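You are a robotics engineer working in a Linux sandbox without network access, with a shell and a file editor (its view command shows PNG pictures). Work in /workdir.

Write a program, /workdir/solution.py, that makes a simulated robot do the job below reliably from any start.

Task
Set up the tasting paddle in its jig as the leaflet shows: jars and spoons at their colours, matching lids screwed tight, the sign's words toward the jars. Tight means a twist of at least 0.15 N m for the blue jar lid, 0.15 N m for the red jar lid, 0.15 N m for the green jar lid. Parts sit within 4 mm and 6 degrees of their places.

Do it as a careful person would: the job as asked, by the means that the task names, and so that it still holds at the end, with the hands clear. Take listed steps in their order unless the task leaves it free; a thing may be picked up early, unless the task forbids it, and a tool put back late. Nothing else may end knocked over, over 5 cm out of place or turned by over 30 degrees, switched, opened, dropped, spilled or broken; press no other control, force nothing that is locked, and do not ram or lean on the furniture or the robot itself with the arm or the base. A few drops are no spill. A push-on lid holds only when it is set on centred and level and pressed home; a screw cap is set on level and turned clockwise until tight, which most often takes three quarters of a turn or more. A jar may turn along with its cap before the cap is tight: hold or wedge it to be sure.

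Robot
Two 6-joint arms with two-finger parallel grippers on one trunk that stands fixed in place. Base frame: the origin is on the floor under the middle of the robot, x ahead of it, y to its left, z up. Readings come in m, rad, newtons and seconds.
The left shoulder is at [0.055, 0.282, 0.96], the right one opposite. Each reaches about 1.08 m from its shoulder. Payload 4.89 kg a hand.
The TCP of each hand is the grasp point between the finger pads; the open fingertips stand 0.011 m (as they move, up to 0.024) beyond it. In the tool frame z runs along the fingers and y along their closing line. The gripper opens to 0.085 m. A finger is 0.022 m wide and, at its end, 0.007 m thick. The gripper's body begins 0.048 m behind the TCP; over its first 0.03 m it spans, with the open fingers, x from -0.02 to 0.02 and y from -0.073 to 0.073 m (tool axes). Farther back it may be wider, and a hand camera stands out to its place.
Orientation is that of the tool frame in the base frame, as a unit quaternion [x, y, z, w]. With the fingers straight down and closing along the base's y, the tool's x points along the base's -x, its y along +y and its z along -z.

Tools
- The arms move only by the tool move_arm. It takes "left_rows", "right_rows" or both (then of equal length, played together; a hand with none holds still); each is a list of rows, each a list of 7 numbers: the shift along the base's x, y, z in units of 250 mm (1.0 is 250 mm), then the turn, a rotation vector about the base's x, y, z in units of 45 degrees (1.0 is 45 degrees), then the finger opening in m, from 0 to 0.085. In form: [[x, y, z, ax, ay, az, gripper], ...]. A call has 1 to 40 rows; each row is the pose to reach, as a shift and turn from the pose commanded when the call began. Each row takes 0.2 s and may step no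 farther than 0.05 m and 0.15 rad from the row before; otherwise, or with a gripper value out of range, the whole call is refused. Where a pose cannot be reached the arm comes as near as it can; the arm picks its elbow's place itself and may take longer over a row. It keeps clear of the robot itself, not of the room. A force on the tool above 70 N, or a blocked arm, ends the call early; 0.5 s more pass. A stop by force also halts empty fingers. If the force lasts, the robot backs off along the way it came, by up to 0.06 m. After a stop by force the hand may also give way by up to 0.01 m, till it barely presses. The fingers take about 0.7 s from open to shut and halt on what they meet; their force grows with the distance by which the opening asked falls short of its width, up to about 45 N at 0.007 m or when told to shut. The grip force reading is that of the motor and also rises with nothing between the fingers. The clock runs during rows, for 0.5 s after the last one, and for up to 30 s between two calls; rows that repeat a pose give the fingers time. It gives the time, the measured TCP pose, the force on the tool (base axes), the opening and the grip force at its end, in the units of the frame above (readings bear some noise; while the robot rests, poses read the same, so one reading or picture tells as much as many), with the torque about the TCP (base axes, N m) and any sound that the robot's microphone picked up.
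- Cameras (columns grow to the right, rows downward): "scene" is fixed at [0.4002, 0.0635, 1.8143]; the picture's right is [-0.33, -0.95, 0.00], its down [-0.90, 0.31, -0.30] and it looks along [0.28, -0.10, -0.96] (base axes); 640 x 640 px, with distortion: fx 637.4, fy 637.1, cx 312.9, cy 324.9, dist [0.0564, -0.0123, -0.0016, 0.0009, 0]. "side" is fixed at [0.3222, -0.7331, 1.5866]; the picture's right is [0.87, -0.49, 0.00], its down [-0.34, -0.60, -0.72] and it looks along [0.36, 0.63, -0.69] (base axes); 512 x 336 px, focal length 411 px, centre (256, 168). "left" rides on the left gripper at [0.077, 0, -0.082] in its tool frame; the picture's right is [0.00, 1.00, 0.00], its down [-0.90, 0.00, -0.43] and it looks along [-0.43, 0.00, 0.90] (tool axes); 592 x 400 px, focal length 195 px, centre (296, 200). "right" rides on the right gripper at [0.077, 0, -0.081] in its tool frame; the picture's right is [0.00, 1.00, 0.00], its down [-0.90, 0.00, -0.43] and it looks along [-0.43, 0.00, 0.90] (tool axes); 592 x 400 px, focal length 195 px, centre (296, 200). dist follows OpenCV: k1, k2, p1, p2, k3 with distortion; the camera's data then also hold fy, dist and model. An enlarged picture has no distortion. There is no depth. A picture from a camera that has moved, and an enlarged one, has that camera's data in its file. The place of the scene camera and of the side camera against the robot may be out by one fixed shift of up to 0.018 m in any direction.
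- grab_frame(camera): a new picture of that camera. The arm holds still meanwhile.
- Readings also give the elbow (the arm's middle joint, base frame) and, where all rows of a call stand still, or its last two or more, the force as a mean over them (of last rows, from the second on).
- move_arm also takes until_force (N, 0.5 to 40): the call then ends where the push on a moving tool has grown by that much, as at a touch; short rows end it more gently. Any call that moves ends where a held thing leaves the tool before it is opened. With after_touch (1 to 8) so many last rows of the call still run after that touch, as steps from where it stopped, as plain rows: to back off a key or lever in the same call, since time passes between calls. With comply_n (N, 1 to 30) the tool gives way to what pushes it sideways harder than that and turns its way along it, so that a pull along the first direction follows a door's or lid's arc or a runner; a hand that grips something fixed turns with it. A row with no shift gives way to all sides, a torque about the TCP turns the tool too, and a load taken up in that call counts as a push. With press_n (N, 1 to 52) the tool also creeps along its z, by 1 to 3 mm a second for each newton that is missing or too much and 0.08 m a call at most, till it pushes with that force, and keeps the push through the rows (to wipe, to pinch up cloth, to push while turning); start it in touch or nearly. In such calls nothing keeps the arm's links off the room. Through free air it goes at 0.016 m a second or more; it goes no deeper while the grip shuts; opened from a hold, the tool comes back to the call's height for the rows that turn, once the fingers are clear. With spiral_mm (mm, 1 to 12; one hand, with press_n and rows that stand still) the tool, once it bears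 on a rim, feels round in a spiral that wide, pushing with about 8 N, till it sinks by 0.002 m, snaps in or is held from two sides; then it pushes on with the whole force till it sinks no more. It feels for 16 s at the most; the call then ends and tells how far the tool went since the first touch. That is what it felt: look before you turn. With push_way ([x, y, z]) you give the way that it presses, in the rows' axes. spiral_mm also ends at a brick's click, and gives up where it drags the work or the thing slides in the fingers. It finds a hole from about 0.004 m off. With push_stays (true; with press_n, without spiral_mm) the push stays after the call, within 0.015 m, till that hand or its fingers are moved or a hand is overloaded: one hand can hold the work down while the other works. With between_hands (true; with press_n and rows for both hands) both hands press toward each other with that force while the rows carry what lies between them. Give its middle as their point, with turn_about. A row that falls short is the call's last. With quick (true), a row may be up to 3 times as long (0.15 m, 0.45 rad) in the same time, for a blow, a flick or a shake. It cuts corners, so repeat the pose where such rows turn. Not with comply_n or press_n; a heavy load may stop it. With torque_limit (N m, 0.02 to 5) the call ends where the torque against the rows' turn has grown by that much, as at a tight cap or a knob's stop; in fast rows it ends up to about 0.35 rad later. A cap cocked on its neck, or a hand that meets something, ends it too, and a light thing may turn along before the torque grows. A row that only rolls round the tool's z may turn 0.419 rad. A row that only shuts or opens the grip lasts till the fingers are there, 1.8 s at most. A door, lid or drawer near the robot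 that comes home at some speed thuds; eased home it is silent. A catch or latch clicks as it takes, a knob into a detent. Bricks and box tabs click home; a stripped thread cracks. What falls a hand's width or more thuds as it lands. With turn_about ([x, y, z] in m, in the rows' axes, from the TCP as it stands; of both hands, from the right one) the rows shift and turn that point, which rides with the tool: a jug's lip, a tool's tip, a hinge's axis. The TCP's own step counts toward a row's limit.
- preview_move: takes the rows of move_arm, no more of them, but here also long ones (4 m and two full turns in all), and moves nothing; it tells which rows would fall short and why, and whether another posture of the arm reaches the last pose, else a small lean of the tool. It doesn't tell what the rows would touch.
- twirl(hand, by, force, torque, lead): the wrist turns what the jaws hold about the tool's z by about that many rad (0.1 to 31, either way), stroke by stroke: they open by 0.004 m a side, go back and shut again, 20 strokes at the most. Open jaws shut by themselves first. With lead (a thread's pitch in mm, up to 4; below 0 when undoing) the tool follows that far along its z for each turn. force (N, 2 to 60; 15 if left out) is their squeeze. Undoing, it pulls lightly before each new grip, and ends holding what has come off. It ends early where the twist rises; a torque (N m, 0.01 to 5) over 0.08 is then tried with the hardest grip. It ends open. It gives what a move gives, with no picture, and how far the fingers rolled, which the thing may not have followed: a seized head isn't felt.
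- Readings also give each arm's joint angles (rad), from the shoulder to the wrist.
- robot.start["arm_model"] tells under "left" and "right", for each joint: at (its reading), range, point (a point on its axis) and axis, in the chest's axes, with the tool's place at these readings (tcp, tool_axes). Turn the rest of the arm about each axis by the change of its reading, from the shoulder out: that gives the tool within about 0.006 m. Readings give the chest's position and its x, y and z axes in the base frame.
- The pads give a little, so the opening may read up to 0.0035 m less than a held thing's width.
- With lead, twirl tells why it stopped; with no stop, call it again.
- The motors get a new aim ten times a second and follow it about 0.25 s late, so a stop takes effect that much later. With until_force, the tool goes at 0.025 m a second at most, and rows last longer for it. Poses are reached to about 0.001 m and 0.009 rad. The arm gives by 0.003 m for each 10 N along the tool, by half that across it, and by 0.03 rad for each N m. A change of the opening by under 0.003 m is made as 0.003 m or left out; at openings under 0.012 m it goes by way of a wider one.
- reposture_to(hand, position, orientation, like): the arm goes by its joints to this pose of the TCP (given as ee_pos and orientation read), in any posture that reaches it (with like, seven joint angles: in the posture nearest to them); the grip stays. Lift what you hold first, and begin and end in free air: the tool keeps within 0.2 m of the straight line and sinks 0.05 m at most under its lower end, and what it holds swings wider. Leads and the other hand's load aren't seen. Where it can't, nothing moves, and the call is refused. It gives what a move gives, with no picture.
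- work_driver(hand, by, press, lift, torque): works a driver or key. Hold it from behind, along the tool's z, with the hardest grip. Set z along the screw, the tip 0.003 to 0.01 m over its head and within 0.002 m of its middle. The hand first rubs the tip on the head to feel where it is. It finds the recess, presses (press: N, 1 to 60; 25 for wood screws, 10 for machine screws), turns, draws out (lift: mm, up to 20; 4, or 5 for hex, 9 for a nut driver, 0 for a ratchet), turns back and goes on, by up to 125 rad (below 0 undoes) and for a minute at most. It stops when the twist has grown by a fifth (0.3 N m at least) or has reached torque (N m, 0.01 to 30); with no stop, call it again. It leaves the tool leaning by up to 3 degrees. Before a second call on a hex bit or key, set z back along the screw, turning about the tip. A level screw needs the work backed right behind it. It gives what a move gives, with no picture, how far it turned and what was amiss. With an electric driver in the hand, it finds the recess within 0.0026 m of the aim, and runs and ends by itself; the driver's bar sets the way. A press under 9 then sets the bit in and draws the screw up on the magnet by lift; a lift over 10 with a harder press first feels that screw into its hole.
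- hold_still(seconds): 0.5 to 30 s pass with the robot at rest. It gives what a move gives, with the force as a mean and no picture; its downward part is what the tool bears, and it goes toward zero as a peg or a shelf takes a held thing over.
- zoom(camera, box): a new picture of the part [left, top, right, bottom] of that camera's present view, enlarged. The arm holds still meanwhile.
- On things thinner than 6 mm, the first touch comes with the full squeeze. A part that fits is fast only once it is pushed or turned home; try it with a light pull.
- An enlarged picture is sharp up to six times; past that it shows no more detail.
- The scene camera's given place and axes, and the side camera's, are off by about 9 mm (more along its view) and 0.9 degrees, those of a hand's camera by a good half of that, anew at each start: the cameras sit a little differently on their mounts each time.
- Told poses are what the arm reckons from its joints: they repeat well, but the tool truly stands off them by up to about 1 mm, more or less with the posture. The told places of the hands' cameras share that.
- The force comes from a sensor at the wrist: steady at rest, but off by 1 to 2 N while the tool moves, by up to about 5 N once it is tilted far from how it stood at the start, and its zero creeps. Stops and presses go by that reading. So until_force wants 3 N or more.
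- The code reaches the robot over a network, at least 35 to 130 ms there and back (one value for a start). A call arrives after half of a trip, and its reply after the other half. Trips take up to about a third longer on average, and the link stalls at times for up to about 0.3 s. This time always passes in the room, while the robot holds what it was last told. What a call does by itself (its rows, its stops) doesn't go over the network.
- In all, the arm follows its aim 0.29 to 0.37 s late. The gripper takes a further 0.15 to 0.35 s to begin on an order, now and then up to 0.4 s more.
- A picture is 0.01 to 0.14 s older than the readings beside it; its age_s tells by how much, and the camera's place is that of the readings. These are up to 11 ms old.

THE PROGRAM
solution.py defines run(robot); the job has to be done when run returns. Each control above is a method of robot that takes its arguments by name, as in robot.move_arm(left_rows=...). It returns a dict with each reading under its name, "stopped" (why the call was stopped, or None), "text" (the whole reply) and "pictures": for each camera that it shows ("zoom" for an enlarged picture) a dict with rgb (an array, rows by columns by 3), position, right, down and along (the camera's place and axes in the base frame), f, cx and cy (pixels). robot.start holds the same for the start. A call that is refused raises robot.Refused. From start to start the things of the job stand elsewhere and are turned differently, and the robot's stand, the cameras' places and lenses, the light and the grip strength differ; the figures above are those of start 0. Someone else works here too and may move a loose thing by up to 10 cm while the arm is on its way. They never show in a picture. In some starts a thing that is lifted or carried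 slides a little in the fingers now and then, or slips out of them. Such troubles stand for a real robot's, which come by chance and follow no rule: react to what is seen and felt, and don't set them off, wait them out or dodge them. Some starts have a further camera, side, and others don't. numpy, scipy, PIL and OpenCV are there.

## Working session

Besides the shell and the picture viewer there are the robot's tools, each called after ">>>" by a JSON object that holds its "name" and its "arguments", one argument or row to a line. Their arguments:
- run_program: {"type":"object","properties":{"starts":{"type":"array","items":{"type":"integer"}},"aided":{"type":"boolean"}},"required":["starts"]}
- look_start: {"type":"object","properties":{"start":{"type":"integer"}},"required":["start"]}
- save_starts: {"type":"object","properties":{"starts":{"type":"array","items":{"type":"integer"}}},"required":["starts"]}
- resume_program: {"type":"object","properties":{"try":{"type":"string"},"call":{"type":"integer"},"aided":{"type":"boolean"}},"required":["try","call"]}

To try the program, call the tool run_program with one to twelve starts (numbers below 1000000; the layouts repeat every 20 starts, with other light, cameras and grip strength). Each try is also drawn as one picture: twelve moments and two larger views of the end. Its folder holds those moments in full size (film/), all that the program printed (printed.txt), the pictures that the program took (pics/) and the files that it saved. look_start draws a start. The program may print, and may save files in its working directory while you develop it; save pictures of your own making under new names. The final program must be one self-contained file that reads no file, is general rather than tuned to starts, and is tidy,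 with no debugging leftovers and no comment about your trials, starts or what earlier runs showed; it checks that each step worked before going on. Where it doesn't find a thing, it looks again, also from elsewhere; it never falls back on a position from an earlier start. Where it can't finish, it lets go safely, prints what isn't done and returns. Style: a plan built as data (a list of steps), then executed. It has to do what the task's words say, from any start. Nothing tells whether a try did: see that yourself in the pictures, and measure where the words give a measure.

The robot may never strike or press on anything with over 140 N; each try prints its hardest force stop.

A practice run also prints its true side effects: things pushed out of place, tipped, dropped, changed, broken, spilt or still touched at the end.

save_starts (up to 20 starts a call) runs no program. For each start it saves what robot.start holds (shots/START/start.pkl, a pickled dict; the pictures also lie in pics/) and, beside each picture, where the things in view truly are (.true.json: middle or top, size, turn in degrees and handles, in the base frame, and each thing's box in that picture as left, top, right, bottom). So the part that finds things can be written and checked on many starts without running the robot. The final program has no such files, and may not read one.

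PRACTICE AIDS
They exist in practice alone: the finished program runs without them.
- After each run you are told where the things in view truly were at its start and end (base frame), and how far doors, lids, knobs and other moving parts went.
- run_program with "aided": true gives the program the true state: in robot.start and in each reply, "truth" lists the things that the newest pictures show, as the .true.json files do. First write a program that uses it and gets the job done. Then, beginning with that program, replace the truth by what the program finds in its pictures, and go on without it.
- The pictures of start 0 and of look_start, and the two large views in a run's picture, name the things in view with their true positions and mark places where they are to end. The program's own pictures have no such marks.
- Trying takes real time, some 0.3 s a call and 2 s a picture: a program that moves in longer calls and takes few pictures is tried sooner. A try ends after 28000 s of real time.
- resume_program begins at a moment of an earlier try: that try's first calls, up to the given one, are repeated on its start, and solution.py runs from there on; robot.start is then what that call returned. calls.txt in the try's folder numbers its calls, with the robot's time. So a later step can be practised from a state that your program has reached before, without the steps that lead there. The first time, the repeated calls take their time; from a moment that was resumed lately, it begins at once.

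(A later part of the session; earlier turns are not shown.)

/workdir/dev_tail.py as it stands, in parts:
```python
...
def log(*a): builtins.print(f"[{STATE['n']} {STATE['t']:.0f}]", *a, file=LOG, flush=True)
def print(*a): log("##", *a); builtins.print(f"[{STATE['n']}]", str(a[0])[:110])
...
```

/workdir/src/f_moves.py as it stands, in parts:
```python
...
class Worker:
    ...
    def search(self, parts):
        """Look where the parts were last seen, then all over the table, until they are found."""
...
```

>>> {"name": "run_program", "arguments": {
  "starts": [1,3,6,7,10,11,12,14,15,16,17,18],
  "aided": true
}}

```text
start 1: the program ran to its end; ended at 954 s after 447 calls; force stops 0; side effects: none; picture: runs/017_start1/film.png
truly, at the start (base frame, m): blue sample jar middle [0.778, 0.267, 0.773], turned -56.0 degrees; blue tasting spoon middle [0.863, -0.245, 0.798], turned -90.0 degrees; red sample jar middle [0.783, 0.42, 0.773], turned 16.0 degrees; red tasting spoon middle [0.863, -0.125, 0.798], turned -90.0 degrees; green sample jar middle [0.598, 0.306, 0.765], turned -117.0 degrees; green tasting spoon middle [0.863, -0.185, 0.798], turned -90.0 degrees; tasting sign middle [0.883, 0.335, 0.8], turned -90.0 degrees; blue jar lid middle [0.667, -0.096, 0.755], turned -102.0 degrees; red jar lid middle [0.726, -0.25, 0.755], turned 127.0 degrees; green jar lid middle [0.782, -0.141, 0.755], turned 152.0 degrees; tasting board middle [0.775, 0.075, 0.752], turned -90.0 degrees; walnut paddle middle [0.81, 0.075, 0.761], turned -90.0 degrees
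truly, at the end (base frame, m): blue sample jar middle [0.793, 0.155, 0.783], turned -125.0 degrees; blue tasting spoon middle [0.828, 0.12, 0.807], turned -90.0 degrees; red sample jar middle [0.793, 0.076, 0.783], turned -50.0 degrees; red tasting spoon middle [0.828, 0.042, 0.807], turned -90.0 degrees; green sample jar middle [0.793, -0.002, 0.783], turned -176.0 degrees; green tasting spoon middle [0.827, -0.037, 0.807], turned -90.0 degrees; tasting sign middle [0.857, 0.076, 0.81], turned -90.0 degrees; blue jar lid middle [0.793, 0.155, 0.805], turned -171.0 degrees; red jar lid middle [0.793, 0.076, 0.805], turned 65.0 degrees; green jar lid middle [0.793, -0.002, 0.805], turned 93.0 degrees; orange t-shirt middle [0.765, -0.628, 0.768], its own corners (two of the hem, then the upper outer ends) [[0.767, -0.584, 0.742], [0.755, -0.654, 0.741], [0.831, -0.605, 0.751], [0.795, -0.554, 0.741]], the middle of its top edge [0.799, -0.572, 0.754], 19% lying open
[447] The paddle is set up.

start 3: the program ran to its end; ended at 980 s after 487 calls; force stops 0; side effects: none; picture: runs/017_start3/film.png
truly, at the start (base frame, m): blue sample jar middle [0.773, 0.308, 0.773], turned -179.0 degrees; blue tasting spoon middle [0.863, -0.245, 0.798], turned -90.0 degrees; red sample jar middle [0.725, 0.375, 0.773], turned 33.0 degrees; red tasting spoon middle [0.863, -0.125, 0.798], turned -90.0 degrees; green sample jar middle [0.63, 0.228, 0.773], turned 113.0 degrees; green tasting spoon middle [0.863, -0.185, 0.798], turned -90.0 degrees; tasting sign middle [0.883, 0.335, 0.8], turned -90.0 degrees; blue jar lid middle [0.688, -0.052, 0.755], turned 75.0 degrees; red jar lid middle [0.707, -0.233, 0.755], turned -80.0 degrees; green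 jar lid middle [0.77, -0.135, 0.755], turned -90.0 degrees; tasting board middle [0.775, 0.075, 0.752], turned -90.0 degrees; walnut paddle middle [0.81, 0.075, 0.761], turned -90.0 degrees
truly, at the end (base frame, m): blue sample jar middle [0.794, 0.155, 0.783], turned 124.0 degrees; blue tasting spoon middle [0.828, 0.12, 0.807], turned -90.0 degrees; red sample jar middle [0.793, 0.077, 0.783], turned -31.0 degrees; red tasting spoon middle [0.829, 0.042, 0.807], turned -90.0 degrees; green sample jar middle [0.793, -0.001, 0.783], turned 63.0 degrees; green tasting spoon middle [0.827, -0.036, 0.807], turned -90.0 degrees; tasting sign middle [0.859, 0.076, 0.81], turned -90.0 degrees; blue jar lid middle [0.794, 0.155, 0.805], turned 8.0 degrees; red jar lid middle [0.793, 0.077, 0.805], turned -144.0 degrees; green jar lid middle [0.793, -0.001, 0.805], turned -145.0 degrees; orange t-shirt middle [0.765, -0.628, 0.768], its own corners (two of the hem, then the upper outer ends) [[0.767, -0.584, 0.742], [0.755, -0.654, 0.741], [0.831, -0.605, 0.751], [0.795, -0.554, 0.741]], the middle of its top edge [0.799, -0.572, 0.754], 19% lying open
[83] blue jar: it was moved
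[103] blue jar: the left arm was stopped on its way: stopped in row 7 (left hand): the held thing left the tool; the
[487] The paddle is set up.

start 6: the program ran to its end; ended at 932 s after 461 calls; force stops 0; side effects: none; picture: runs/017_start6/film.png
truly, at the start (base frame, m): blue sample jar middle [0.73, 0.227, 0.773], turned -14.0 degrees; blue tasting spoon middle [0.813, -0.295, 0.798], turned -90.0 degrees; red sample jar middle [0.709, 0.36, 0.773], turned 143.0 degrees; red tasting spoon middle [0.813, -0.175, 0.798], turned -90.0 degrees; green sample jar middle [0.576, 0.171, 0.773], turned 117.0 degrees; green tasting spoon middle [0.813, -0.235, 0.798], turned -90.0 degrees; tasting sign middle [0.833, 0.285, 0.8], turned -90.0 degrees; blue jar lid middle [0.614, -0.108, 0.755], turned 36.0 degrees; red jar lid middle [0.671, -0.272, 0.755], turned 145.0 degrees; green jar lid middle [0.707, -0.199, 0.755], turned -95.0 degrees; tasting board middle [0.725, 0.025, 0.752], turned -90.0 degrees; walnut paddle middle [0.76, 0.025, 0.761], turned -90.0 degrees
truly, at the end (base frame, m): blue sample jar middle [0.744, 0.104, 0.783], turned -80.0 degrees; blue tasting spoon middle [0.778, 0.071, 0.807], turned -90.0 degrees; red sample jar middle [0.745, 0.026, 0.783], turned 76.0 degrees; red tasting spoon middle [0.778, -0.008, 0.807], turned -90.0 degrees; green sample jar middle [0.744, -0.052, 0.783], turned 48.0 degrees; green tasting spoon middle [0.778, -0.086, 0.807], turned -90.0 degrees; tasting sign middle [0.808, 0.026, 0.81], turned -90.0 degrees; blue jar lid middle [0.744, 0.104, 0.805], turned -30.0 degrees; red jar lid middle [0.745, 0.026, 0.805], turned 75.0 degrees; green jar lid middle [0.744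, -0.052, 0.805], turned -164.0 degrees; orange t-shirt middle [0.715, -0.678, 0.768], its own corners (two of the hem, then the upper outer ends) [[0.717, -0.634, 0.742], [0.705, -0.704, 0.741], [0.781, -0.655, 0.751], [0.745, -0.604, 0.741]], the middle of its top edge [0.749, -0.622, 0.754], 19% lying open
[461] The paddle is set up.

start 7: the program ran to its end; ended at 1140 s after 526 calls; force stops 0; side effects: none; picture: runs/017_start7/film.png
truly, at the start (base frame, m): blue sample jar middle [0.792, 0.261, 0.773], turned -174.0 degrees; blue tasting spoon middle [0.913, -0.295, 0.798], turned -90.0 degrees; red sample jar middle [0.79, 0.406, 0.769], turned 4.0 degrees; red tasting spoon middle [0.913, -0.175, 0.798], turned -90.0 degrees; green sample jar middle [0.7, 0.249, 0.773], turned 0.0 degrees; green tasting spoon middle [0.913, -0.235, 0.798], turned -90.0 degrees; tasting sign middle [0.933, 0.285, 0.8], turned -90.0 degrees; blue jar lid middle [0.673, -0.194, 0.755], turned 0.0 degrees; red jar lid middle [0.837, -0.318, 0.755], turned -155.0 degrees; green jar lid middle [0.835, -0.201, 0.755], turned -143.0 degrees; tasting board middle [0.825, 0.025, 0.752], turned -90.0 degrees; walnut paddle middle [0.86, 0.025, 0.761], turned -90.0 degrees
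truly, at the end (base frame, m): blue sample jar middle [0.843, 0.104, 0.783], turned 120.0 degrees; blue tasting spoon middle [0.877, 0.07, 0.807], turned -90.0 degrees; red sample jar middle [0.843, 0.027, 0.783], turned -25.0 degrees; red tasting spoon middle [0.877, -0.008, 0.807], turned -90.0 degrees; green sample jar middle [0.843, -0.051, 0.783], turned -76.0 degrees; green tasting spoon middle [0.877, -0.086, 0.807], turned -90.0 degrees; tasting sign middle [0.908, 0.026, 0.81], turned -90.0 degrees; blue jar lid middle [0.843, 0.104, 0.805], turned -65.0 degrees; red jar lid middle [0.843, 0.027, 0.805], turned 135.0 degrees; green jar lid middle [0.843, -0.051, 0.805], turned 155.0 degrees
[526] The paddle is set up.

start 10: the program ran to its end; ended at 912 s after 448 calls; force stops 0; side effects: none; picture: runs/017_start10/film.png
truly, at the start (base frame, m): blue sample jar middle [0.713, 0.212, 0.773], turned -37.0 degrees; blue tasting spoon middle [0.813, -0.295, 0.798], turned -90.0 degrees; red sample jar middle [0.692, 0.351, 0.773], turned -104.0 degrees; red tasting spoon middle [0.813, -0.175, 0.798], turned -90.0 degrees; green sample jar middle [0.627, 0.267, 0.773], turned -55.0 degrees; green tasting spoon middle [0.813, -0.235, 0.798], turned -90.0 degrees; tasting sign middle [0.833, 0.285, 0.8], turned -90.0 degrees; blue jar lid middle [0.608, -0.168, 0.755], turned -164.0 degrees; red jar lid middle [0.734, -0.293, 0.755], turned -156.0 degrees; green jar lid middle [0.681, -0.164, 0.755], turned 84.0 degrees; tasting board middle [0.725, 0.025, 0.752], turned -90.0 degrees; walnut paddle middle [0.76, 0.025, 0.761], turned -90.0 degrees
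truly, at the end (base frame, m): blue sample jar middle [0.743, 0.105, 0.783], turned -107.0 degrees; blue tasting spoon middle [0.777, 0.07, 0.807], turned -90.0 degrees; red sample jar middle [0.743, 0.026, 0.783], turned -149.0 degrees; red tasting spoon middle [0.779, -0.008, 0.807], turned -90.0 degrees; green sample jar middle [0.743, -0.052, 0.783], turned -107.0 degrees; green tasting spoon middle [0.776, -0.086, 0.807], turned -90.0 degrees; tasting sign middle [0.808, 0.026, 0.81], turned -90.0 degrees; blue jar lid middle [0.743, 0.105, 0.805], turned 127.0 degrees; red jar lid middle [0.743, 0.026, 0.805], turned 155.0 degrees; green jar lid middle [0.743, -0.052, 0.805], turned 3.0 degrees; orange t-shirt middle [0.715, -0.678, 0.768], its own corners (two of the hem, then the upper outer ends) [[0.717, -0.634, 0.742], [0.705, -0.704, 0.741], [0.781, -0.655, 0.751], [0.745, -0.604, 0.741]], the middle of its top edge [0.749, -0.622, 0.754], 19% lying open
[448] The paddle is set up.

start 11: the program ran to its end; ended at 930 s after 467 calls; force stops 0; side effects: none; picture: runs/017_start11/film.png
truly, at the start (base frame, m): blue sample jar middle [0.683, 0.154, 0.773], turned -10.0 degrees; blue tasting spoon middle [0.813, -0.345, 0.798], turned -90.0 degrees; red sample jar middle [0.722, 0.354, 0.769], turned -106.0 degrees; red tasting spoon middle [0.813, -0.225, 0.798], turned -90.0 degrees; green sample jar middle [0.613, 0.142, 0.773], turned -54.0 degrees; green tasting spoon middle [0.813, -0.285, 0.798], turned -90.0 degrees; tasting sign middle [0.833, 0.235, 0.8], turned -90.0 degrees; blue jar lid middle [0.616, -0.145, 0.755], turned 129.0 degrees; red jar lid middle [0.67, -0.359, 0.755], turned -41.0 degrees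; green jar lid middle [0.684, -0.244, 0.755], turned -170.0 degrees; walnut paddle middle [0.76, -0.025, 0.761], turned -90.0 degrees; tasting board middle [0.725, -0.025, 0.752], turned -90.0 degrees
truly, at the end (base frame, m): blue sample jar middle [0.744, 0.055, 0.783], turned -58.0 degrees; blue tasting spoon middle [0.778, 0.02, 0.807], turned -90.0 degrees; red sample jar middle [0.744, -0.023, 0.783], turned -173.0 degrees; red tasting spoon middle [0.778, -0.057, 0.807], turned -90.0 degrees; green sample jar middle [0.744, -0.101, 0.783], turned -116.0 degrees; green tasting spoon middle [0.778, -0.136, 0.807], turned -89.0 degrees; tasting sign middle [0.809, -0.024, 0.81], turned -90.0 degrees; blue jar lid middle [0.744, 0.055, 0.805], turned 65.0 degrees; red jar lid middle [0.744, -0.023, 0.805], turned -110.0 degrees; green jar lid middle [0.744, -0.101, 0.805], turned 126.0 degrees; orange t-shirt middle [0.715, -0.728, 0.768], its own corners (two of the hem, then the upper outer ends) [[0.717, -0.684, 0.742], [0.705, -0.754, 0.741], [0.781, -0.705, 0.751], [0.745, -0.654, 0.741]], the middle of its top edge [0.749, -0.672, 0.754], 19% lying open
[155] green jar: it was moved
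[467] The paddle is set up.

start 12: the program ran to its end; ended at 910 s after 452 calls; force stops 0; side effects: none; picture: runs/017_start12/film.png
truly, at the start (base frame, m): blue sample jar middle [0.705, 0.335, 0.773], turned -90.0 degrees; blue tasting spoon middle [0.813, -0.195, 0.798], turned -90.0 degrees; red sample jar middle [0.68, 0.456, 0.773], turned 114.0 degrees; red tasting spoon middle [0.813, -0.075, 0.798], turned -90.0 degrees; green sample jar middle [0.556, 0.351, 0.769], turned -132.0 degrees; green tasting spoon middle [0.813, -0.135, 0.798], turned -90.0 degrees; tasting sign middle [0.833, 0.385, 0.8], turned -90.0 degrees; blue jar lid middle [0.619, -0.039, 0.755], turned 149.0 degrees; red jar lid middle [0.732, -0.188, 0.755], turned 5.0 degrees; green jar lid middle [0.696, -0.086, 0.755], turned -91.0 degrees; tasting board middle [0.725, 0.125, 0.752], turned -90.0 degrees; walnut paddle middle [0.76, 0.125, 0.761], turned -90.0 degrees
truly, at the end (base frame, m): blue sample jar middle [0.743, 0.205, 0.783], turned -146.0 degrees; blue tasting spoon middle [0.779, 0.171, 0.807], turned -90.0 degrees; red sample jar middle [0.743, 0.126, 0.783], turned 74.0 degrees; red tasting spoon middle [0.78, 0.093, 0.807], turned -90.0 degrees; green sample jar middle [0.743, 0.048, 0.783], turned -172.0 degrees; green tasting spoon middle [0.779, 0.015, 0.807], turned -90.0 degrees; tasting sign middle [0.808, 0.126, 0.81], turned -90.0 degrees; blue jar lid middle [0.743, 0.205, 0.805], turned 94.0 degrees; red jar lid middle [0.743, 0.126, 0.805], turned -34.0 degrees; green jar lid middle [0.743, 0.048, 0.805], turned -132.0 degrees; orange t-shirt middle [0.715, -0.578, 0.768], its own corners (two of the hem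, then the upper outer ends) [[0.717, -0.534, 0.742], [0.705, -0.604, 0.741], [0.781, -0.555, 0.751], [0.745, -0.504, 0.741]], the middle of its top edge [0.749, -0.522, 0.754], 19% lying open
[452] The paddle is set up.

start 14: the program ran to its end; ended at 950 s after 477 calls; force stops 0; side effects: none; picture: runs/017_start14/film.png
truly, at the start (base frame, m): blue sample jar middle [0.72, 0.202, 0.773], turned -178.0 degrees; blue tasting spoon middle [0.813, -0.345, 0.798], turned -90.0 degrees; red sample jar middle [0.755, 0.39, 0.765], turned 173.0 degrees; red tasting spoon middle [0.813, -0.225, 0.798], turned -90.0 degrees; green sample jar middle [0.612, 0.168, 0.773], turned 94.0 degrees; green tasting spoon middle [0.813, -0.285, 0.798], turned -90.0 degrees; tasting sign middle [0.833, 0.235, 0.8], turned -90.0 degrees; blue jar lid middle [0.592, -0.211, 0.755], turned -176.0 degrees; red jar lid middle [0.659, -0.314, 0.755], turned 92.0 degrees; green jar lid middle [0.672, -0.206, 0.755], turned 42.0 degrees; tasting board middle [0.725, -0.025, 0.752], turned -90.0 degrees; walnut paddle middle [0.76, -0.025, 0.761], turned -90.0 degrees
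truly, at the end (base frame, m): blue sample jar middle [0.743, 0.055, 0.783], turned 127.0 degrees; blue tasting spoon middle [0.777, 0.021, 0.807], turned -89.0 degrees; red sample jar middle [0.743, -0.023, 0.783], turned 115.0 degrees; red tasting spoon middle [0.777, -0.058, 0.807], turned -90.0 degrees; green sample jar middle [0.742, -0.101, 0.783], turned 33.0 degrees; green tasting spoon middle [0.777, -0.135, 0.807], turned -90.0 degrees; tasting sign middle [0.807, -0.023, 0.81], turned -90.0 degrees; blue jar lid middle [0.743, 0.055, 0.805], turned 124.0 degrees; red jar lid middle [0.743, -0.023, 0.805], turned 34.0 degrees; green jar lid middle [0.742, -0.101, 0.805], turned -33.0 degrees
[93] blue jar: it was moved
[477] The paddle is set up.

start 15: the program ran to its end; ended at 925 s after 458 calls; force stops 0; side effects: none; picture: runs/017_start15/film.png
truly, at the start (base frame, m): blue sample jar middle [0.635, 0.263, 0.773], turned -100.0 degrees; blue tasting spoon middle [0.713, -0.245, 0.798], turned -90.0 degrees; red sample jar middle [0.604, 0.401, 0.773], turned -80.0 degrees; red tasting spoon middle [0.713, -0.125, 0.798], turned -90.0 degrees; green sample jar middle [0.447, 0.258, 0.765], turned 9.0 degrees; green tasting spoon middle [0.713, -0.185, 0.798], turned -90.0 degrees; tasting sign middle [0.733, 0.335, 0.8], turned -90.0 degrees; blue jar lid middle [0.471, -0.088, 0.754], turned 102.0 degrees; red jar lid middle [0.545, -0.271, 0.755], turned 127.0 degrees; green jar lid middle [0.595, -0.138, 0.755], turned 88.0 degrees; walnut paddle middle [0.66, 0.075, 0.761], turned -90.0 degrees; tasting board middle [0.625, 0.075, 0.752], turned -90.0 degrees
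truly, at the end (base frame, m): blue sample jar middle [0.643, 0.155, 0.783], turned -167.0 degrees; blue tasting spoon middle [0.677, 0.121, 0.807], turned -90.0 degrees; red sample jar middle [0.643, 0.077, 0.783], turned -140.0 degrees; red tasting spoon middle [0.677, 0.042, 0.807], turned -90.0 degrees; green sample jar middle [0.643, -0.001, 0.783], turned -39.0 degrees; green tasting spoon middle [0.678, -0.036, 0.807], turned -89.0 degrees; tasting sign middle [0.706, 0.076, 0.81], turned -90.0 degrees; blue jar lid middle [0.643, 0.155, 0.805], turned 36.0 degrees; red jar lid middle [0.643, 0.077, 0.805], turned 67.0 degrees; green jar lid middle [0.643, -0.001, 0.805], turned 34.0 degrees; orange t-shirt middle [0.615, -0.628, 0.768], its own corners (two of the hem, then the upper outer ends) [[0.617, -0.584, 0.742], [0.605, -0.654, 0.741], [0.681, -0.605, 0.751], [0.645, -0.554, 0.741]], the middle of its top edge [0.649, -0.572, 0.754], 19% lying open
[458] The paddle is set up.

start 16: the program ran to its end; ended at 1233 s after 616 calls; force stops 0; side effects: none; picture: runs/017_start16/film.png
truly, at the start (base frame, m): blue sample jar middle [0.79, 0.211, 0.773], turned -143.0 degrees; blue tasting spoon middle [0.863, -0.295, 0.798], turned -90.0 degrees; red sample jar middle [0.798, 0.283, 0.773], turned -117.0 degrees; red tasting spoon middle [0.863, -0.175, 0.798], turned -90.0 degrees; green sample jar middle [0.601, 0.185, 0.769], turned 66.0 degrees; green tasting spoon middle [0.863, -0.235, 0.798], turned -90.0 degrees; tasting sign middle [0.883, 0.285, 0.8], turned -90.0 degrees; blue jar lid middle [0.635, -0.183, 0.755], turned -138.0 degrees; red jar lid middle [0.741, -0.27, 0.755], turned -105.0 degrees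; green jar lid middle [0.709, -0.172, 0.755], turned 26.0 degrees; tasting board middle [0.775, 0.025, 0.752], turned -90.0 degrees; walnut paddle middle [0.81, 0.025, 0.761], turned -90.0 degrees
truly, at the end (base frame, m): blue sample jar middle [0.795, 0.104, 0.783], turned -167.0 degrees; blue tasting spoon middle [0.828, 0.07, 0.807], turned -90.0 degrees; red sample jar middle [0.794, 0.026, 0.783], turned 173.0 degrees; red tasting spoon middle [0.828, -0.008, 0.807], turned -90.0 degrees; green sample jar middle [0.793, -0.051, 0.783], turned 10.0 degrees; green tasting spoon middle [0.83, -0.086, 0.807], turned -90.0 degrees; tasting sign middle [0.858, 0.026, 0.81], turned -90.0 degrees; blue jar lid middle [0.795, 0.104, 0.805], turned -138.0 degrees; red jar lid middle [0.794, 0.026, 0.805], turned -174.0 degrees; green jar lid middle [0.793, -0.051, 0.805], turned -33.0 degrees
[207] blue lid: it slipped out of the fingers
[294] blue lid: it was not found
[380] blue lid: it was not found
[616] Not done: blue lid (it was not found).

start 17: the program ran to its end; ended at 1054 s after 589 calls; force stops 0; side effects: none; picture: runs/017_start17/film.png
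truly, at the start (base frame, m): blue sample jar middle [0.708, 0.305, 0.773], turned 48.0 degrees; blue tasting spoon middle [0.863, -0.195, 0.798], turned -90.0 degrees; red sample jar middle [0.729, 0.531, 0.765], turned 30.0 degrees; red tasting spoon middle [0.863, -0.075, 0.798], turned -90.0 degrees; green sample jar middle [0.631, 0.273, 0.773], turned 107.0 degrees; green tasting spoon middle [0.863, -0.135, 0.798], turned -90.0 degrees; tasting sign middle [0.883, 0.385, 0.8], turned -90.0 degrees; blue jar lid middle [0.682, -0.031, 0.755], turned -89.0 degrees; red jar lid middle [0.791, -0.19, 0.755], turned -75.0 degrees; green jar lid middle [0.77, -0.085, 0.755], turned -90.0 degrees
truly, at the end (base frame, m): blue sample jar middle [0.794, 0.205, 0.783], turned -12.0 degrees; blue tasting spoon middle [0.829, 0.17, 0.807], turned -90.0 degrees; red sample jar middle [0.794, 0.126, 0.783], turned -42.0 degrees; red tasting spoon middle [0.829, 0.092, 0.807], turned -91.0 degrees; green sample jar middle [0.794, 0.048, 0.783], turned 51.0 degrees; green tasting spoon middle [0.828, 0.014, 0.807], turned -90.0 degrees; tasting sign middle [0.856, 0.126, 0.81], turned -90.0 degrees; blue jar lid middle [0.794, 0.205, 0.805], turned -150.0 degrees; red jar lid middle [0.794, 0.126, 0.805], turned -145.0 degrees; green jar lid middle [0.794, 0.048, 0.805], turned -146.0 degrees; orange t-shirt middle [0.765, -0.578, 0.768], its own corners (two of the hem, then the upper outer ends) [[0.767, -0.534, 0.742], [0.755, -0.604, 0.741], [0.831, -0.555, 0.751], [0.795, -0.504, 0.741]], the middle of its top edge [0.799, -0.522, 0.754], 19% lying open
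[109] red jar: it was moved
[472] blue spoon: there is no view of its seat
[589] The paddle is set up.

start 18: the program ran to its end; ended at 2202 s after 944 calls; force stops 0; side effects: none; picture: runs/017_start18/film.png
truly, at the start (base frame, m): blue sample jar middle [0.683, 0.303, 0.773], turned 2.0 degrees; blue tasting spoon middle [0.813, -0.245, 0.798], turned -90.0 degrees; red sample jar middle [0.687, 0.367, 0.773], turned 21.0 degrees; red tasting spoon middle [0.813, -0.125, 0.798], turned -90.0 degrees; green sample jar middle [0.604, 0.251, 0.773], turned -172.0 degrees; green tasting spoon middle [0.813, -0.185, 0.798], turned -90.0 degrees; tasting sign middle [0.833, 0.335, 0.8], turned -90.0 degrees; blue jar lid middle [0.571, -0.15, 0.754], turned 4.0 degrees; red jar lid middle [0.737, -0.2, 0.755], turned 14.0 degrees; green jar lid middle [0.701, -0.117, 0.755], turned -4.0 degrees; tasting board middle [0.725, 0.075, 0.752], turned -90.0 degrees; walnut paddle middle [0.76, 0.075, 0.761], turned -90.0 degrees
truly, at the end (base frame, m): blue sample jar middle [0.744, 0.154, 0.783], turned 41.0 degrees; blue tasting spoon middle [0.778, 0.12, 0.807], turned -90.0 degrees; red sample jar middle [0.744, 0.077, 0.783], turned -42.0 degrees; red tasting spoon middle [0.778, 0.042, 0.807], turned -90.0 degrees; green sample jar middle [0.744, -0.001, 0.783], turned 127.0 degrees; green tasting spoon middle [0.778, -0.036, 0.807], turned -90.0 degrees; tasting sign middle [0.808, 0.076, 0.81], turned -90.0 degrees; blue jar lid middle [0.718, 0.113, 0.781], turned 135.0 degrees; red jar lid middle [0.744, 0.077, 0.805], turned -52.0 degrees; green jar lid middle [0.744, -0.001, 0.805], turned -20.0 degrees; orange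 t-shirt middle [0.715, -0.628, 0.768], its own corners (two of the hem, then the upper outer ends) [[0.717, -0.584, 0.742], [0.705, -0.654, 0.741], [0.781, -0.605, 0.751], [0.745, -0.554, 0.741]], the middle of its top edge [0.749, -0.572, 0.754], 19% lying open
[217] blue lid: it slipped out of the fingers
[296] blue lid: it did not go into its seat
[354] blue lid: it did not go into its seat
[412] blue lid: it did not go into its seat
[470] blue lid: it did not go into its seat
[528] blue lid: it did not go into its seat
[586] blue lid: it did not go into its seat
[646] blue lid: it did not go into its seat
[704] blue lid: it did not go into its seat
[944] Not done: blue lid (it did not go into its seat).
```

```bash
cd /workdir; awk -F'[][ ]' '$2>=185 && $2<=225' runs/017_start16/log.txt | cut -c1-190; echo; awk -F'[][ ]' '$2>=195 && $2<=300' runs/017_start18/log.txt | grep -v anchor | cut -c1-190
```

```text
[189 366]   witness right [ 0.64   -0.0494  1.0474] 45
[191 366]     anchor 190 [-1.   0.6  0. ] [0.82]
[191 366]     anchor 191 [ 0.6 -0.2 -0.1] [0.82]
[191 366]   held blue lid shift [0.6 0.3 4.2] rot [ 0.2  0.4 -0. ] [0.793 0.104 0.827] err [-0.4  0.6 -0.2] tilt 0.5/0 [0.86 0.69]
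[194 368]     anchor 193 [-0.9  0.8  0.2] [0.83]
[194 368]     anchor 194 [ 0.5 -0.3 -0. ] [0.79]
[194 368]   held blue lid shift [-0.7 -0.1  0.3] rot [ 0.   0.4 -0. ] [0.794 0.103 0.831] err [-0.1  0.2 -0.4] tilt 0.4/0 [0.9  0.76]
[198 378]   ! move_arm {'until_force': 5} stopped in row 14 (left hand): the force on the tool changed by as much as   
[198 378]   lowered True [0.7 0.3 2.4] [-0.3 -0.1 -1.6]
[199 382]     stroke 17 -125 [0.7937 0.1034 0.8287] [-1.4  0.   5.6] 0.08 0.0449
[200 384]     stroke 2 -125 [0.7937 0.1034 0.8288] [-0.5 -0.3 -0.4] 0.03 0.0576
[202 396]     stroke 52 125 [0.7939 0.1034 0.8319] [-0.3 -0.2 -0.3] 0.02 0.0576
[203 398]     stroke 2 125 [0.7938 0.1033 0.8321] [-0.5 -0.3 -0.1] 0.02 0.0452
[204 405]     stroke 31 -110 [0.7946 0.1033 0.8294] [ 0.  -0.4  4. ] 0.07 0.0452
[205 407]     stroke 2 -110 [0.7938 0.1038 0.8271] [ 0.1 -0.1  0.1] 0.02 0.0568
[206 415]     stroke 36 60 [0.7938 0.1035 0.8296] [-0.4  0.1 -0.3] 0.03 0.0568
[207 417]     stroke 2 60 [0.7939 0.1041 0.8362] [-5.8  3.4 13.3] 0.01 0.0
[207 417] ## blue lid: it slipped out of the fingers
[216 434]   at sign [0.882 0.285 0.801] err [-0.7  0.3  1.2] tilt 2.2/3
[224 447]   at red lid [ 0.741 -0.271  0.755] err [ 0.3 -0.5  0.5] tilt 0.8/0
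[224 447]   at green lid [ 0.709 -0.172  0.756] err [ 0.1 -0.1  0.5] tilt 1.3/0
[224 447]   at blue spoon [ 0.862 -0.295  0.799] err [-1.3 -0.   2. ] tilt 1.9/4
[224 447]   at red spoon [ 0.863 -0.175  0.799] err [ 0.1 -0.4  1.6] tilt 2.4/3
[224 447]   at green spoon [ 0.863 -0.235  0.798] err [-0.  -0.4  1.4] tilt 2.3/3

[195 359]   witness left [0.5568 0.262  1.0467] -30
[197 359]   held blue lid shift [0.3 1.6 0.1] rot [ -0.1 -22.4   0. ] [0.743 0.155 0.831] err [-0.8  1.3  1.3] tilt 22.4/19 [0.74 0.76]
[200 361]   held blue lid shift [-1.2 -0.6  0.9] rot [-0.2  4.  -0. ] [0.743 0.153 0.829] err [-0.4  1.3 -0.6] tilt 11.5/12 [0.67 0.81]
[203 363]   held blue lid shift [ 0.2 -0.1  0.2] rot [-0.2 -0.3 -0. ] [0.742 0.153 0.829] err [-0.2  0.5  0.2] tilt 11.4/12 [0.82 0.77]
[206 365]   held blue lid shift [ 0.2  0.2 -0.3] rot [-0.1  0.2 -0. ] [0.74  0.152 0.829] err [-0.5  1.   0.2] tilt 10.7/11 [0.82 0.79]
[211 373]   SHORT right [0.7489 0.1529 0.8209] [0.7396 0.1479 0.8452]
[212 376]   ! move_arm {'press_n': 7, 'push_way': [0, 0, -1]}   
[212 376]   lowered True [-6.1 -3.4  4.1] [-1.1  0.   5.4]
[213 380]     stroke 17 -125 [0.7345 0.1497 0.8315] [-0.2  2.   5.6] 0.15 0.0452
[214 382]     stroke 2 -125 [0.7344 0.1496 0.8316] [ 1.4 -0.2 -0.9] 0.08 0.0571
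[216 394]     stroke 54 125 [0.7391 0.1484 0.8266] [ 0.5 -0.5  2.7] 0.04 0.0611
[217 396]     stroke 2 125 [0.7405 0.1499 0.8328] [ 5.4  3.6 13.5] 0.03 0.0
[217 396] ## blue lid: it slipped out of the fingers
[228 418]   at sign [0.833 0.335 0.803] err [-0.1  0.2  2.6] tilt 1.9/2
[236 432]   at red lid [ 0.737 -0.198  0.756] err [-0.4  1.9  1. ] tilt 0.8/0
[236 432]   at green lid [ 0.7   -0.115  0.756] err [-1.1  1.8  1.1] tilt 1.3/0
[236 432]   at blue spoon [ 0.812 -0.243  0.799] err [-0.8  2.4  2.4] tilt 0.7/2
[236 432]   at red spoon [ 0.812 -0.123  0.799] err [-1.   2.   1.8] tilt 2.5/2
[236 432]   at green spoon [ 0.813 -0.183  0.799] err [-0.2  2.   2. ] tilt 2.4/2
[244 446]   at blue lid [0.721 0.114 0.785] err [ 1.2 -0.1  4.3] tilt 3.0/180
[250 455]   at blue lid [0.72  0.115 0.783] err [0.4 0.5 2.5] tilt 3.2/180
[250 455] route blue lid left lean 0 pick yaw -90 place yaw 0 open 0.064 direct
[254 466]   last look [0.85]
[261 486]   witness right [ 0.5919 -0.0001  1.0479] 45
[263 486]   held blue lid shift [ 0.2  1.4 -0.7] rot [ 0.   0.4 -0. ] [0.743 0.155 0.832] err [-0.7  1.1  1.1] tilt 0.4/180 [0.87 0.62]
[267 496]   ! move_arm {'until_force': 5} stopped in row 12 (left hand): the force on the tool changed by as much as   
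[268 498]   ! move_arm {'press_n': 7, 'push_way': [0, 0, -1]}   
[269 515]   ! move_arm {'press_n': 7, 'push_way': [0, 0, -1], 'spiral_mm': 3}   ['the left tool went since the first touch: [-0.0024, -0.0003, 0.0]']
[269 515]   lowered False [-1.7 -0.1  6.8] [ 0.4 -2.2  6.5]
[274 524]   witness right [ 0.5919 -0.0001  1.0479] 45
[276 524]   held blue lid shift [ 0.2 -0.6 -0.1] rot [-0.2  0.9 -0. ] [0.743 0.153 0.831] err [-0.6  1.1  1.4] tilt 0.9/180 [0.84 0.76]
[280 534]   ! move_arm {'until_force': 5} stopped in row 12 (left hand): the force on the tool changed by as much as   
[281 536]   ! move_arm {'press_n': 7, 'push_way': [0, 0, -1]}   
[282 553]   ! move_arm {'press_n': 7, 'push_way': [0, 0, -1], 'spiral_mm': 3}   ['the left tool went since the first touch: [-0.0031, -0.0004, -0.0001]']
[282 553]   lowered False [-2.5 -0.8  6.7] [ 0.8 -2.8  8.5]
[287 561]   witness right [ 0.5919 -0.0001  1.0479] 45
[289 561]   held blue lid shift [-0.4 -0.  -0.2] rot [ 0.2  0.1 -0. ] [0.744 0.154 0.832] err [-0.1  1.7  0.5] tilt 0.2/180 [0.89 0.72]
[293 571]   ! move_arm {'until_force': 5} stopped in row 12 (left hand): the force on the tool changed by as much as   
[294 573]   ! move_arm {'press_n': 7, 'push_way': [0, 0, -1]}   
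[295 590]   ! move_arm {'press_n': 7, 'push_way': [0, 0, -1], 'spiral_mm': 3}   ['the left tool went since the first touch: [-0.003, -0.0001, 0.0]']
[295 590]   lowered False [-2.6  0.1  6.9] [ 0.9 -2.1  5.8]
[296 592] ## blue lid: it did not go into its seat
[300 604]   ! move_arm {'until_force': 5} stopped in row 9 (left hand): the force on the tool changed by as much as w  
[300 604]   lowered True [0.4 0.3 1.2] [ 0.2 -0.7  1.9]
```

```bash
cd /workdir; grep -E "blue lid" runs/017_start18/log.txt | head -8 | cut -c1-190; echo; for r in runs/016_start* runs/017_start*; do grep -H "held" $r/log.txt | python3 -c "
import sys,re
import numpy as np
for l in sys.stdin:
    m=re.search(r'shift \[(.*?)\] rot \[(.*?)\]',l)
    if not m: continue
    s=np.array(m[1].split(),float); r=np.array(m[2].split(),float)
    if np.linalg.norm(s)>2.8 or np.linalg.norm(r)>3: print(l.strip()[5:170].replace('/log.txt',''))
"; done
```

```text
[81 141]   at blue lid [ 0.571 -0.147  0.758] err [-0.5  2.7  3.6] tilt 13.3/19
[184 334]   at blue lid [ 0.57  -0.149  0.759] err [-1.3  1.5  4.6] tilt 1.8/19
[184 334] route blue lid right lean 0 pick yaw 0 place yaw 0 open 0.064 direct
[197 359]   held blue lid shift [0.3 1.6 0.1] rot [ -0.1 -22.4   0. ] [0.743 0.155 0.831] err [-0.8  1.3  1.3] tilt 22.4/19 [0.74 0.76]
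[200 361]   held blue lid shift [-1.2 -0.6  0.9] rot [-0.2  4.  -0. ] [0.743 0.153 0.829] err [-0.4  1.3 -0.6] tilt 11.5/12 [0.67 0.81]
[203 363]   held blue lid shift [ 0.2 -0.1  0.2] rot [-0.2 -0.3 -0. ] [0.742 0.153 0.829] err [-0.2  0.5  0.2] tilt 11.4/12 [0.82 0.77]
[206 365]   held blue lid shift [ 0.2  0.2 -0.3] rot [-0.1  0.2 -0. ] [0.74  0.152 0.829] err [-0.5  1.   0.2] tilt 10.7/11 [0.82 0.79]
[217 396] ## blue lid: it slipped out of the fingers

016_start0:[414 858]   held green spoon shift [ 3.9  0.1 -1.5] rot [ 0.1 -0.8  0. ] [ 0.827 -0.191  0.839] err [-0.5 -3.3  0.8] tilt 0.8/0 [1.   0.55]
016_start2:[158 298]   held green jar shift [3.4 1.1 0.1] rot [0.1 4.3 0.1] [0.792 0.045 0.816] err [-1.2 -0.2  1.7] tilt 4.3/5 [0.17 0.57]
016_start2:[161 300]   held green jar shift [-1.4 -0.1 -0.7] rot [ 0.1 -3.7  0. ] [0.794 0.048 0.813] err [-1.   0.4  2. ] tilt 3.7/1 [0.75 0.58]
016_start2:[270 535]   held red lid shift [ 0.4 -0.1  3.3] rot [ 0.  -1.7  0. ] [0.793 0.125 0.828] err [-1.  -0.1  0.1] tilt 1.7/0 [0.78 0.63]
016_start4:[154 275]   held green jar shift [ 1.2 -0.2  2.3] rot [-0.1  3.2 -0. ] [ 0.693 -0.003  0.811] err [-1.2 -0.   1.3] tilt 3.2/2 [0.89 0.79]
016_start5:[416 818]   held sign shift [-3.3  0.7  2.9] rot [ 0.6 -0.1  0.3] [0.759 0.074 0.837] err [ 0.9 -0.4  0.4] tilt 0.6/1 [1.]
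016_start7:[179 367]   held blue lid shift [-4.7  1.5 -0.4] rot [-0.1  0.2 -0. ] [0.851 0.106 0.832] err [ 2.5  2.5 -0.1] tilt 0.2/0 [0.91 0.56]
016_start8:[123 225]   held red jar shift [-0.2 -0.3  4.5] rot [0.5 1.4 0. ] [0.644 0.074 0.808] err [-1.3 -0.7  0.4] tilt 1.5/0 [0.84 0.77]
017_start1:[123 226]   held red jar shift [-0.4 -0.3  3.2] rot [ 0.3  1.4 -0. ] [0.794 0.074 0.81 ] err [-1.4 -0.8 -0.4] tilt 1.5/0 [0.84 0.76]
017_start10:[118 216]   held red jar shift [-0.  -1.1  4.6] rot [0.4 1.4 0. ] [0.744 0.023 0.809] err [-1.3 -0.6  1.4] tilt 1.4/0 [0.83 0.76]
017_start10:[154 282]   held green jar shift [ 0.7 -1.5  2.3] rot [ 0.   0.5 -0. ] [ 0.743 -0.055  0.812] err [-1.1 -0.   1.7] tilt 0.5/0 [0.91 0.85]
017_start10:[431 876]   held sign shift [2.4 0.1 4.9] rot [-0.6  0.   0.1] [0.808 0.022 0.837] err [ 0.7 -2.   0.6] tilt 0.6/0 [0.99]
017_start12:[435 879]   held sign shift [ 2.7 -0.3  3.5] rot [ 0.1 -0.3  0.2] [0.807 0.131 0.838] err [-0.5  2.5 -0.2] tilt 0.4/0 [1.]
017_start16:[191 366]   held blue lid shift [0.6 0.3 4.2] rot [ 0.2  0.4 -0. ] [0.793 0.104 0.827] err [-0.4  0.6 -0.2] tilt 0.5/0 [0.86 0.69]
017_start16:[493 1007]   held blue spoon shift [ 0.8 -0.3  2.1] rot [-0.1  3.4  0. ] [0.827 0.071 0.836] err [-0.8 -0.1  0.8] tilt 3.4/4 [0.98 0.8 ]
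017_start16:[599 1197]   held sign shift [0.3 0.7 5.2] rot [-0.7  0.4 -0. ] [0.857 0.024 0.835] err [-0.1  0.2 -0.6] tilt 0.8/0 [1.]
017_start17:[507 874]   held red spoon shift [ 2.2 -1.1 -1.4] rot [ 0.2  0.1 -0. ] [0.829 0.088 0.839] err [ 0.2 -1.9  1.8] tilt 0.2/0 [0.93 0.65]
017_start17:[540 951]   held green spoon shift [ 2.5 -0.2 -1.3] rot [ 0.1 -0.1 -0. ] [0.828 0.01  0.839] err [ 0.3 -2.   1.1] tilt 0.2/0 [0.96 0.89]
017_start18:[197 359]   held blue lid shift [0.3 1.6 0.1] rot [ -0.1 -22.4   0. ] [0.743 0.155 0.831] err [-0.8  1.3  1.3] tilt 22.4/19 [0.74 0.76]
017_start18:[200 361]   held blue lid shift [-1.2 -0.6  0.9] rot [-0.2  4.  -0. ] [0.743 0.153 0.829] err [-0.4  1.3 -0.6] tilt 11.5/12 [0.67 0.81]
017_start3:[372 755]   held blue spoon shift [-2.   0.9 -0. ] rot [-0.   6.7  0. ] [0.829 0.117 0.837] err [ 1.4 -2.4  1.3] tilt 6.7/7 [0.67 0.86]
017_start3:[440 882]   held green spoon shift [ 3.  -0.3 -0.9] rot [ 0.2 -0.4  0. ] [ 0.828 -0.041  0.839] err [ 0.2 -2.7  1.1] tilt 0.4/0 [0.87 0.69]
017_start7:[127 249]   held red jar shift [2.4 0.1 1.6] rot [0.1 1.3 0. ] [0.841 0.026 0.812] err [-1.   0.9  0.7] tilt 1.3/0 [0.83 0.74]
017_start7:[195 401]   held blue lid shift [-2.9  0.1  0.1] rot [-0.  -0.1 -0. ] [0.846 0.104 0.831] err [ 0.1  0.9 -0.8] tilt 0.1/1 [0.87 0.69]
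017_start7:[360 796]   held blue spoon shift [ 1.6 -3.8 -2.5] rot [-0.2  1.4 -0.1] [0.871 0.07  0.841] err [-4.5 -0.6  2.7] tilt 1.4/1 [0.96 0.57]
017_start7:[437 936]   held green spoon shift [ 3.1 -1.  -5.9] rot [-0.6  0.3 -0.1] [ 0.874 -0.083  0.844] err [-2.1  0.9  6.1] tilt 0.6/0 [0.95 0.98]
017_start7:[499 1091]   held sign shift [-3.4  1.   3.2] rot [-0.4  0.2 -0.2] [0.903 0.028 0.836] err [ 0.4  0.5 -1.9] tilt 0.5/0 [0.98]
```

```bash
cd /workdir; awk -F'[][ ]' '$2>=84 && $2<=135' runs/017_start3/log.txt | grep -v anchor| cut -c1-190; echo; awk -F'[][ ]' '$2>=415 && $2<=500' runs/017_start17/log.txt | grep -v anchor | cut -c1-190 | awk '!s[substr($0,index($0,"]"),50)]++'
```

```text
[89 155]   at sign [0.884 0.333 0.803] err [ 0.6 -1.9  2.5] tilt 1.7/2
[89 155]   at red jar [0.726 0.374 0.775] err [ 0.6 -0.7  1.6] tilt 1.6/0
[89 155]   at blue jar [0.844 0.344 0.775] err [ 1.7 -1.6  2.2] tilt 0.6/0
[95 166]   at blue jar [0.843 0.345 0.774] err [ 0.6 -1.1  1.2] tilt 0.4/0
[95 166] route blue jar left lean 0 pick yaw 0 place yaw 0 open 0.062 direct
[98 171]   last look [0.88]
[103 182]   ! move_arm {} stopped in row 7 (left hand): the held thing left the tool; the commanded p  
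[103 182] ## blue jar: the left arm was stopped on its way: stopped in row 7 (left hand): the held thing left the tool; the commanded pose is now the measured one
[112 195]   at sign [0.883 0.333 0.802] err [ 0.5 -1.9  2.1] tilt 1.8/2
[112 195]   at red jar [0.725 0.374 0.774] err [ 0.5 -0.7  1.3] tilt 1.5/0
[112 195]   at blue jar [0.79  0.35  0.775] err [-0.1 -1.1  1.7] tilt 0.8/0
[118 207]   at blue jar [0.79  0.35  0.774] err [-0.  -0.9  0.7] tilt 0.3/0
[118 207] route blue jar left lean 10 pick yaw 0 place yaw 0 open 0.062 direct
[122 215]   last look [0.91]
[129 233]   witness right [ 0.6868 -0.0349  1.0125] 60
[131 233]   held blue jar shift [-0.4 -0.8  0.1] rot [ 0.2  0.  -0. ] [0.795 0.152 0.814] err [-0.1 -0.3  1.8] tilt 0.2/0 [0.97 0.67]
[135 245]   ! move_arm {'until_force': 5} stopped in row 18 (left hand): the force on the tool changed by as much as   
[135 245]   lowered True [ 0.5 -0.2  0.4] [ 0.1 -0.3  1.8]

[415 798]   preview right hand would fall short: row 11, 12, 13, 14, 15, 16, 17, 18, 19, 20, 21, 22, 23 (row 11: joint 3 at its end (1 is at the shoulder); short by 0.004 m and 0.192 rad; an
[417 798]   preview right hand would fall short: row 8, 9, 10, 11, 12, 13, 14, 15, 16, 17, 18, 19, 20, 21, 22, 23, 24 (row 8: joint 3 at its end (1 is at the shoulder); short by 0.003 m and 
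[418 798]   preview right hand would fall short: row 10, 11, 12, 13, 14, 15, 16, 17, 18, 19, 20, 21, 22, 23, 24, 25, 26, 27 (row 10: joint 3 at its end (1 is at the shoulder); short by 0.002
[419 798]   preview right hand would fall short: row 9, 10, 11, 12, 13, 14, 15, 16, 17, 18, 19, 20, 21, 22, 23, 24, 25, 26 (row 9: joint 3 at its end (1 is at the shoulder); short by 0.002 m
[426 798]   preview right hand would fall short: row 13, 14, 15, 16, 17, 18, 19, 20, 21, 22, 23, 24, 25, 26, 27, 28, 29 (row 13: joint 3 at its end (1 is at the shoulder); short by 0.004 m a
[428 798]   preview right hand would fall short: row 14, 15, 16, 17, 18, 19, 20, 21, 22, 23, 24, 25, 26, 27, 28, 29, 30, 31, 32, 33, 34 (row 14: joint 3 at its end (1 is at the shoulder); sh
[430 798]   preview right hand would fall short: row 15, 16, 17, 18, 19, 20, 21, 22, 23 (row 15: joint 3 at its end (1 is at the shoulder); short by 0.005 m and 0.087 rad; another posture of
[445 798]   preview right hand would fall short: row 12, 13, 14, 15, 16, 17, 18, 19, 20, 21, 22, 23, 24, 25, 26, 27, 28, 29, 30 (row 12: joint 3 at its end (1 is at the shoulder); short by 0
[472 798] ## blue spoon: there is no view of its seat
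[480 825]   at blue spoon [0.83  0.169 0.809] err [ 1.6 -1.4  1.7] tilt 0.2/0
[486 833]     follow [ 0.7 -0.6 -0. ] [0.95 0.96] [0.8102 0.1247 0.7747]
[486 833] confirm blue spoon [0.1 0.2 0.9] 0.1 [0.94 0.94] [0.828 0.169 0.809] err [ 0.3 -1.1  2.2] tilt 0.1/0
[494 848]   at red spoon [ 0.862 -0.073  0.799] err [-0.8  0.6  1.7] tilt 2.6/3
[494 848] route red spoon right lean 20 pick yaw 89 place yaw 90 open 0.024 direct
[498 857]   last look [0.81]
```

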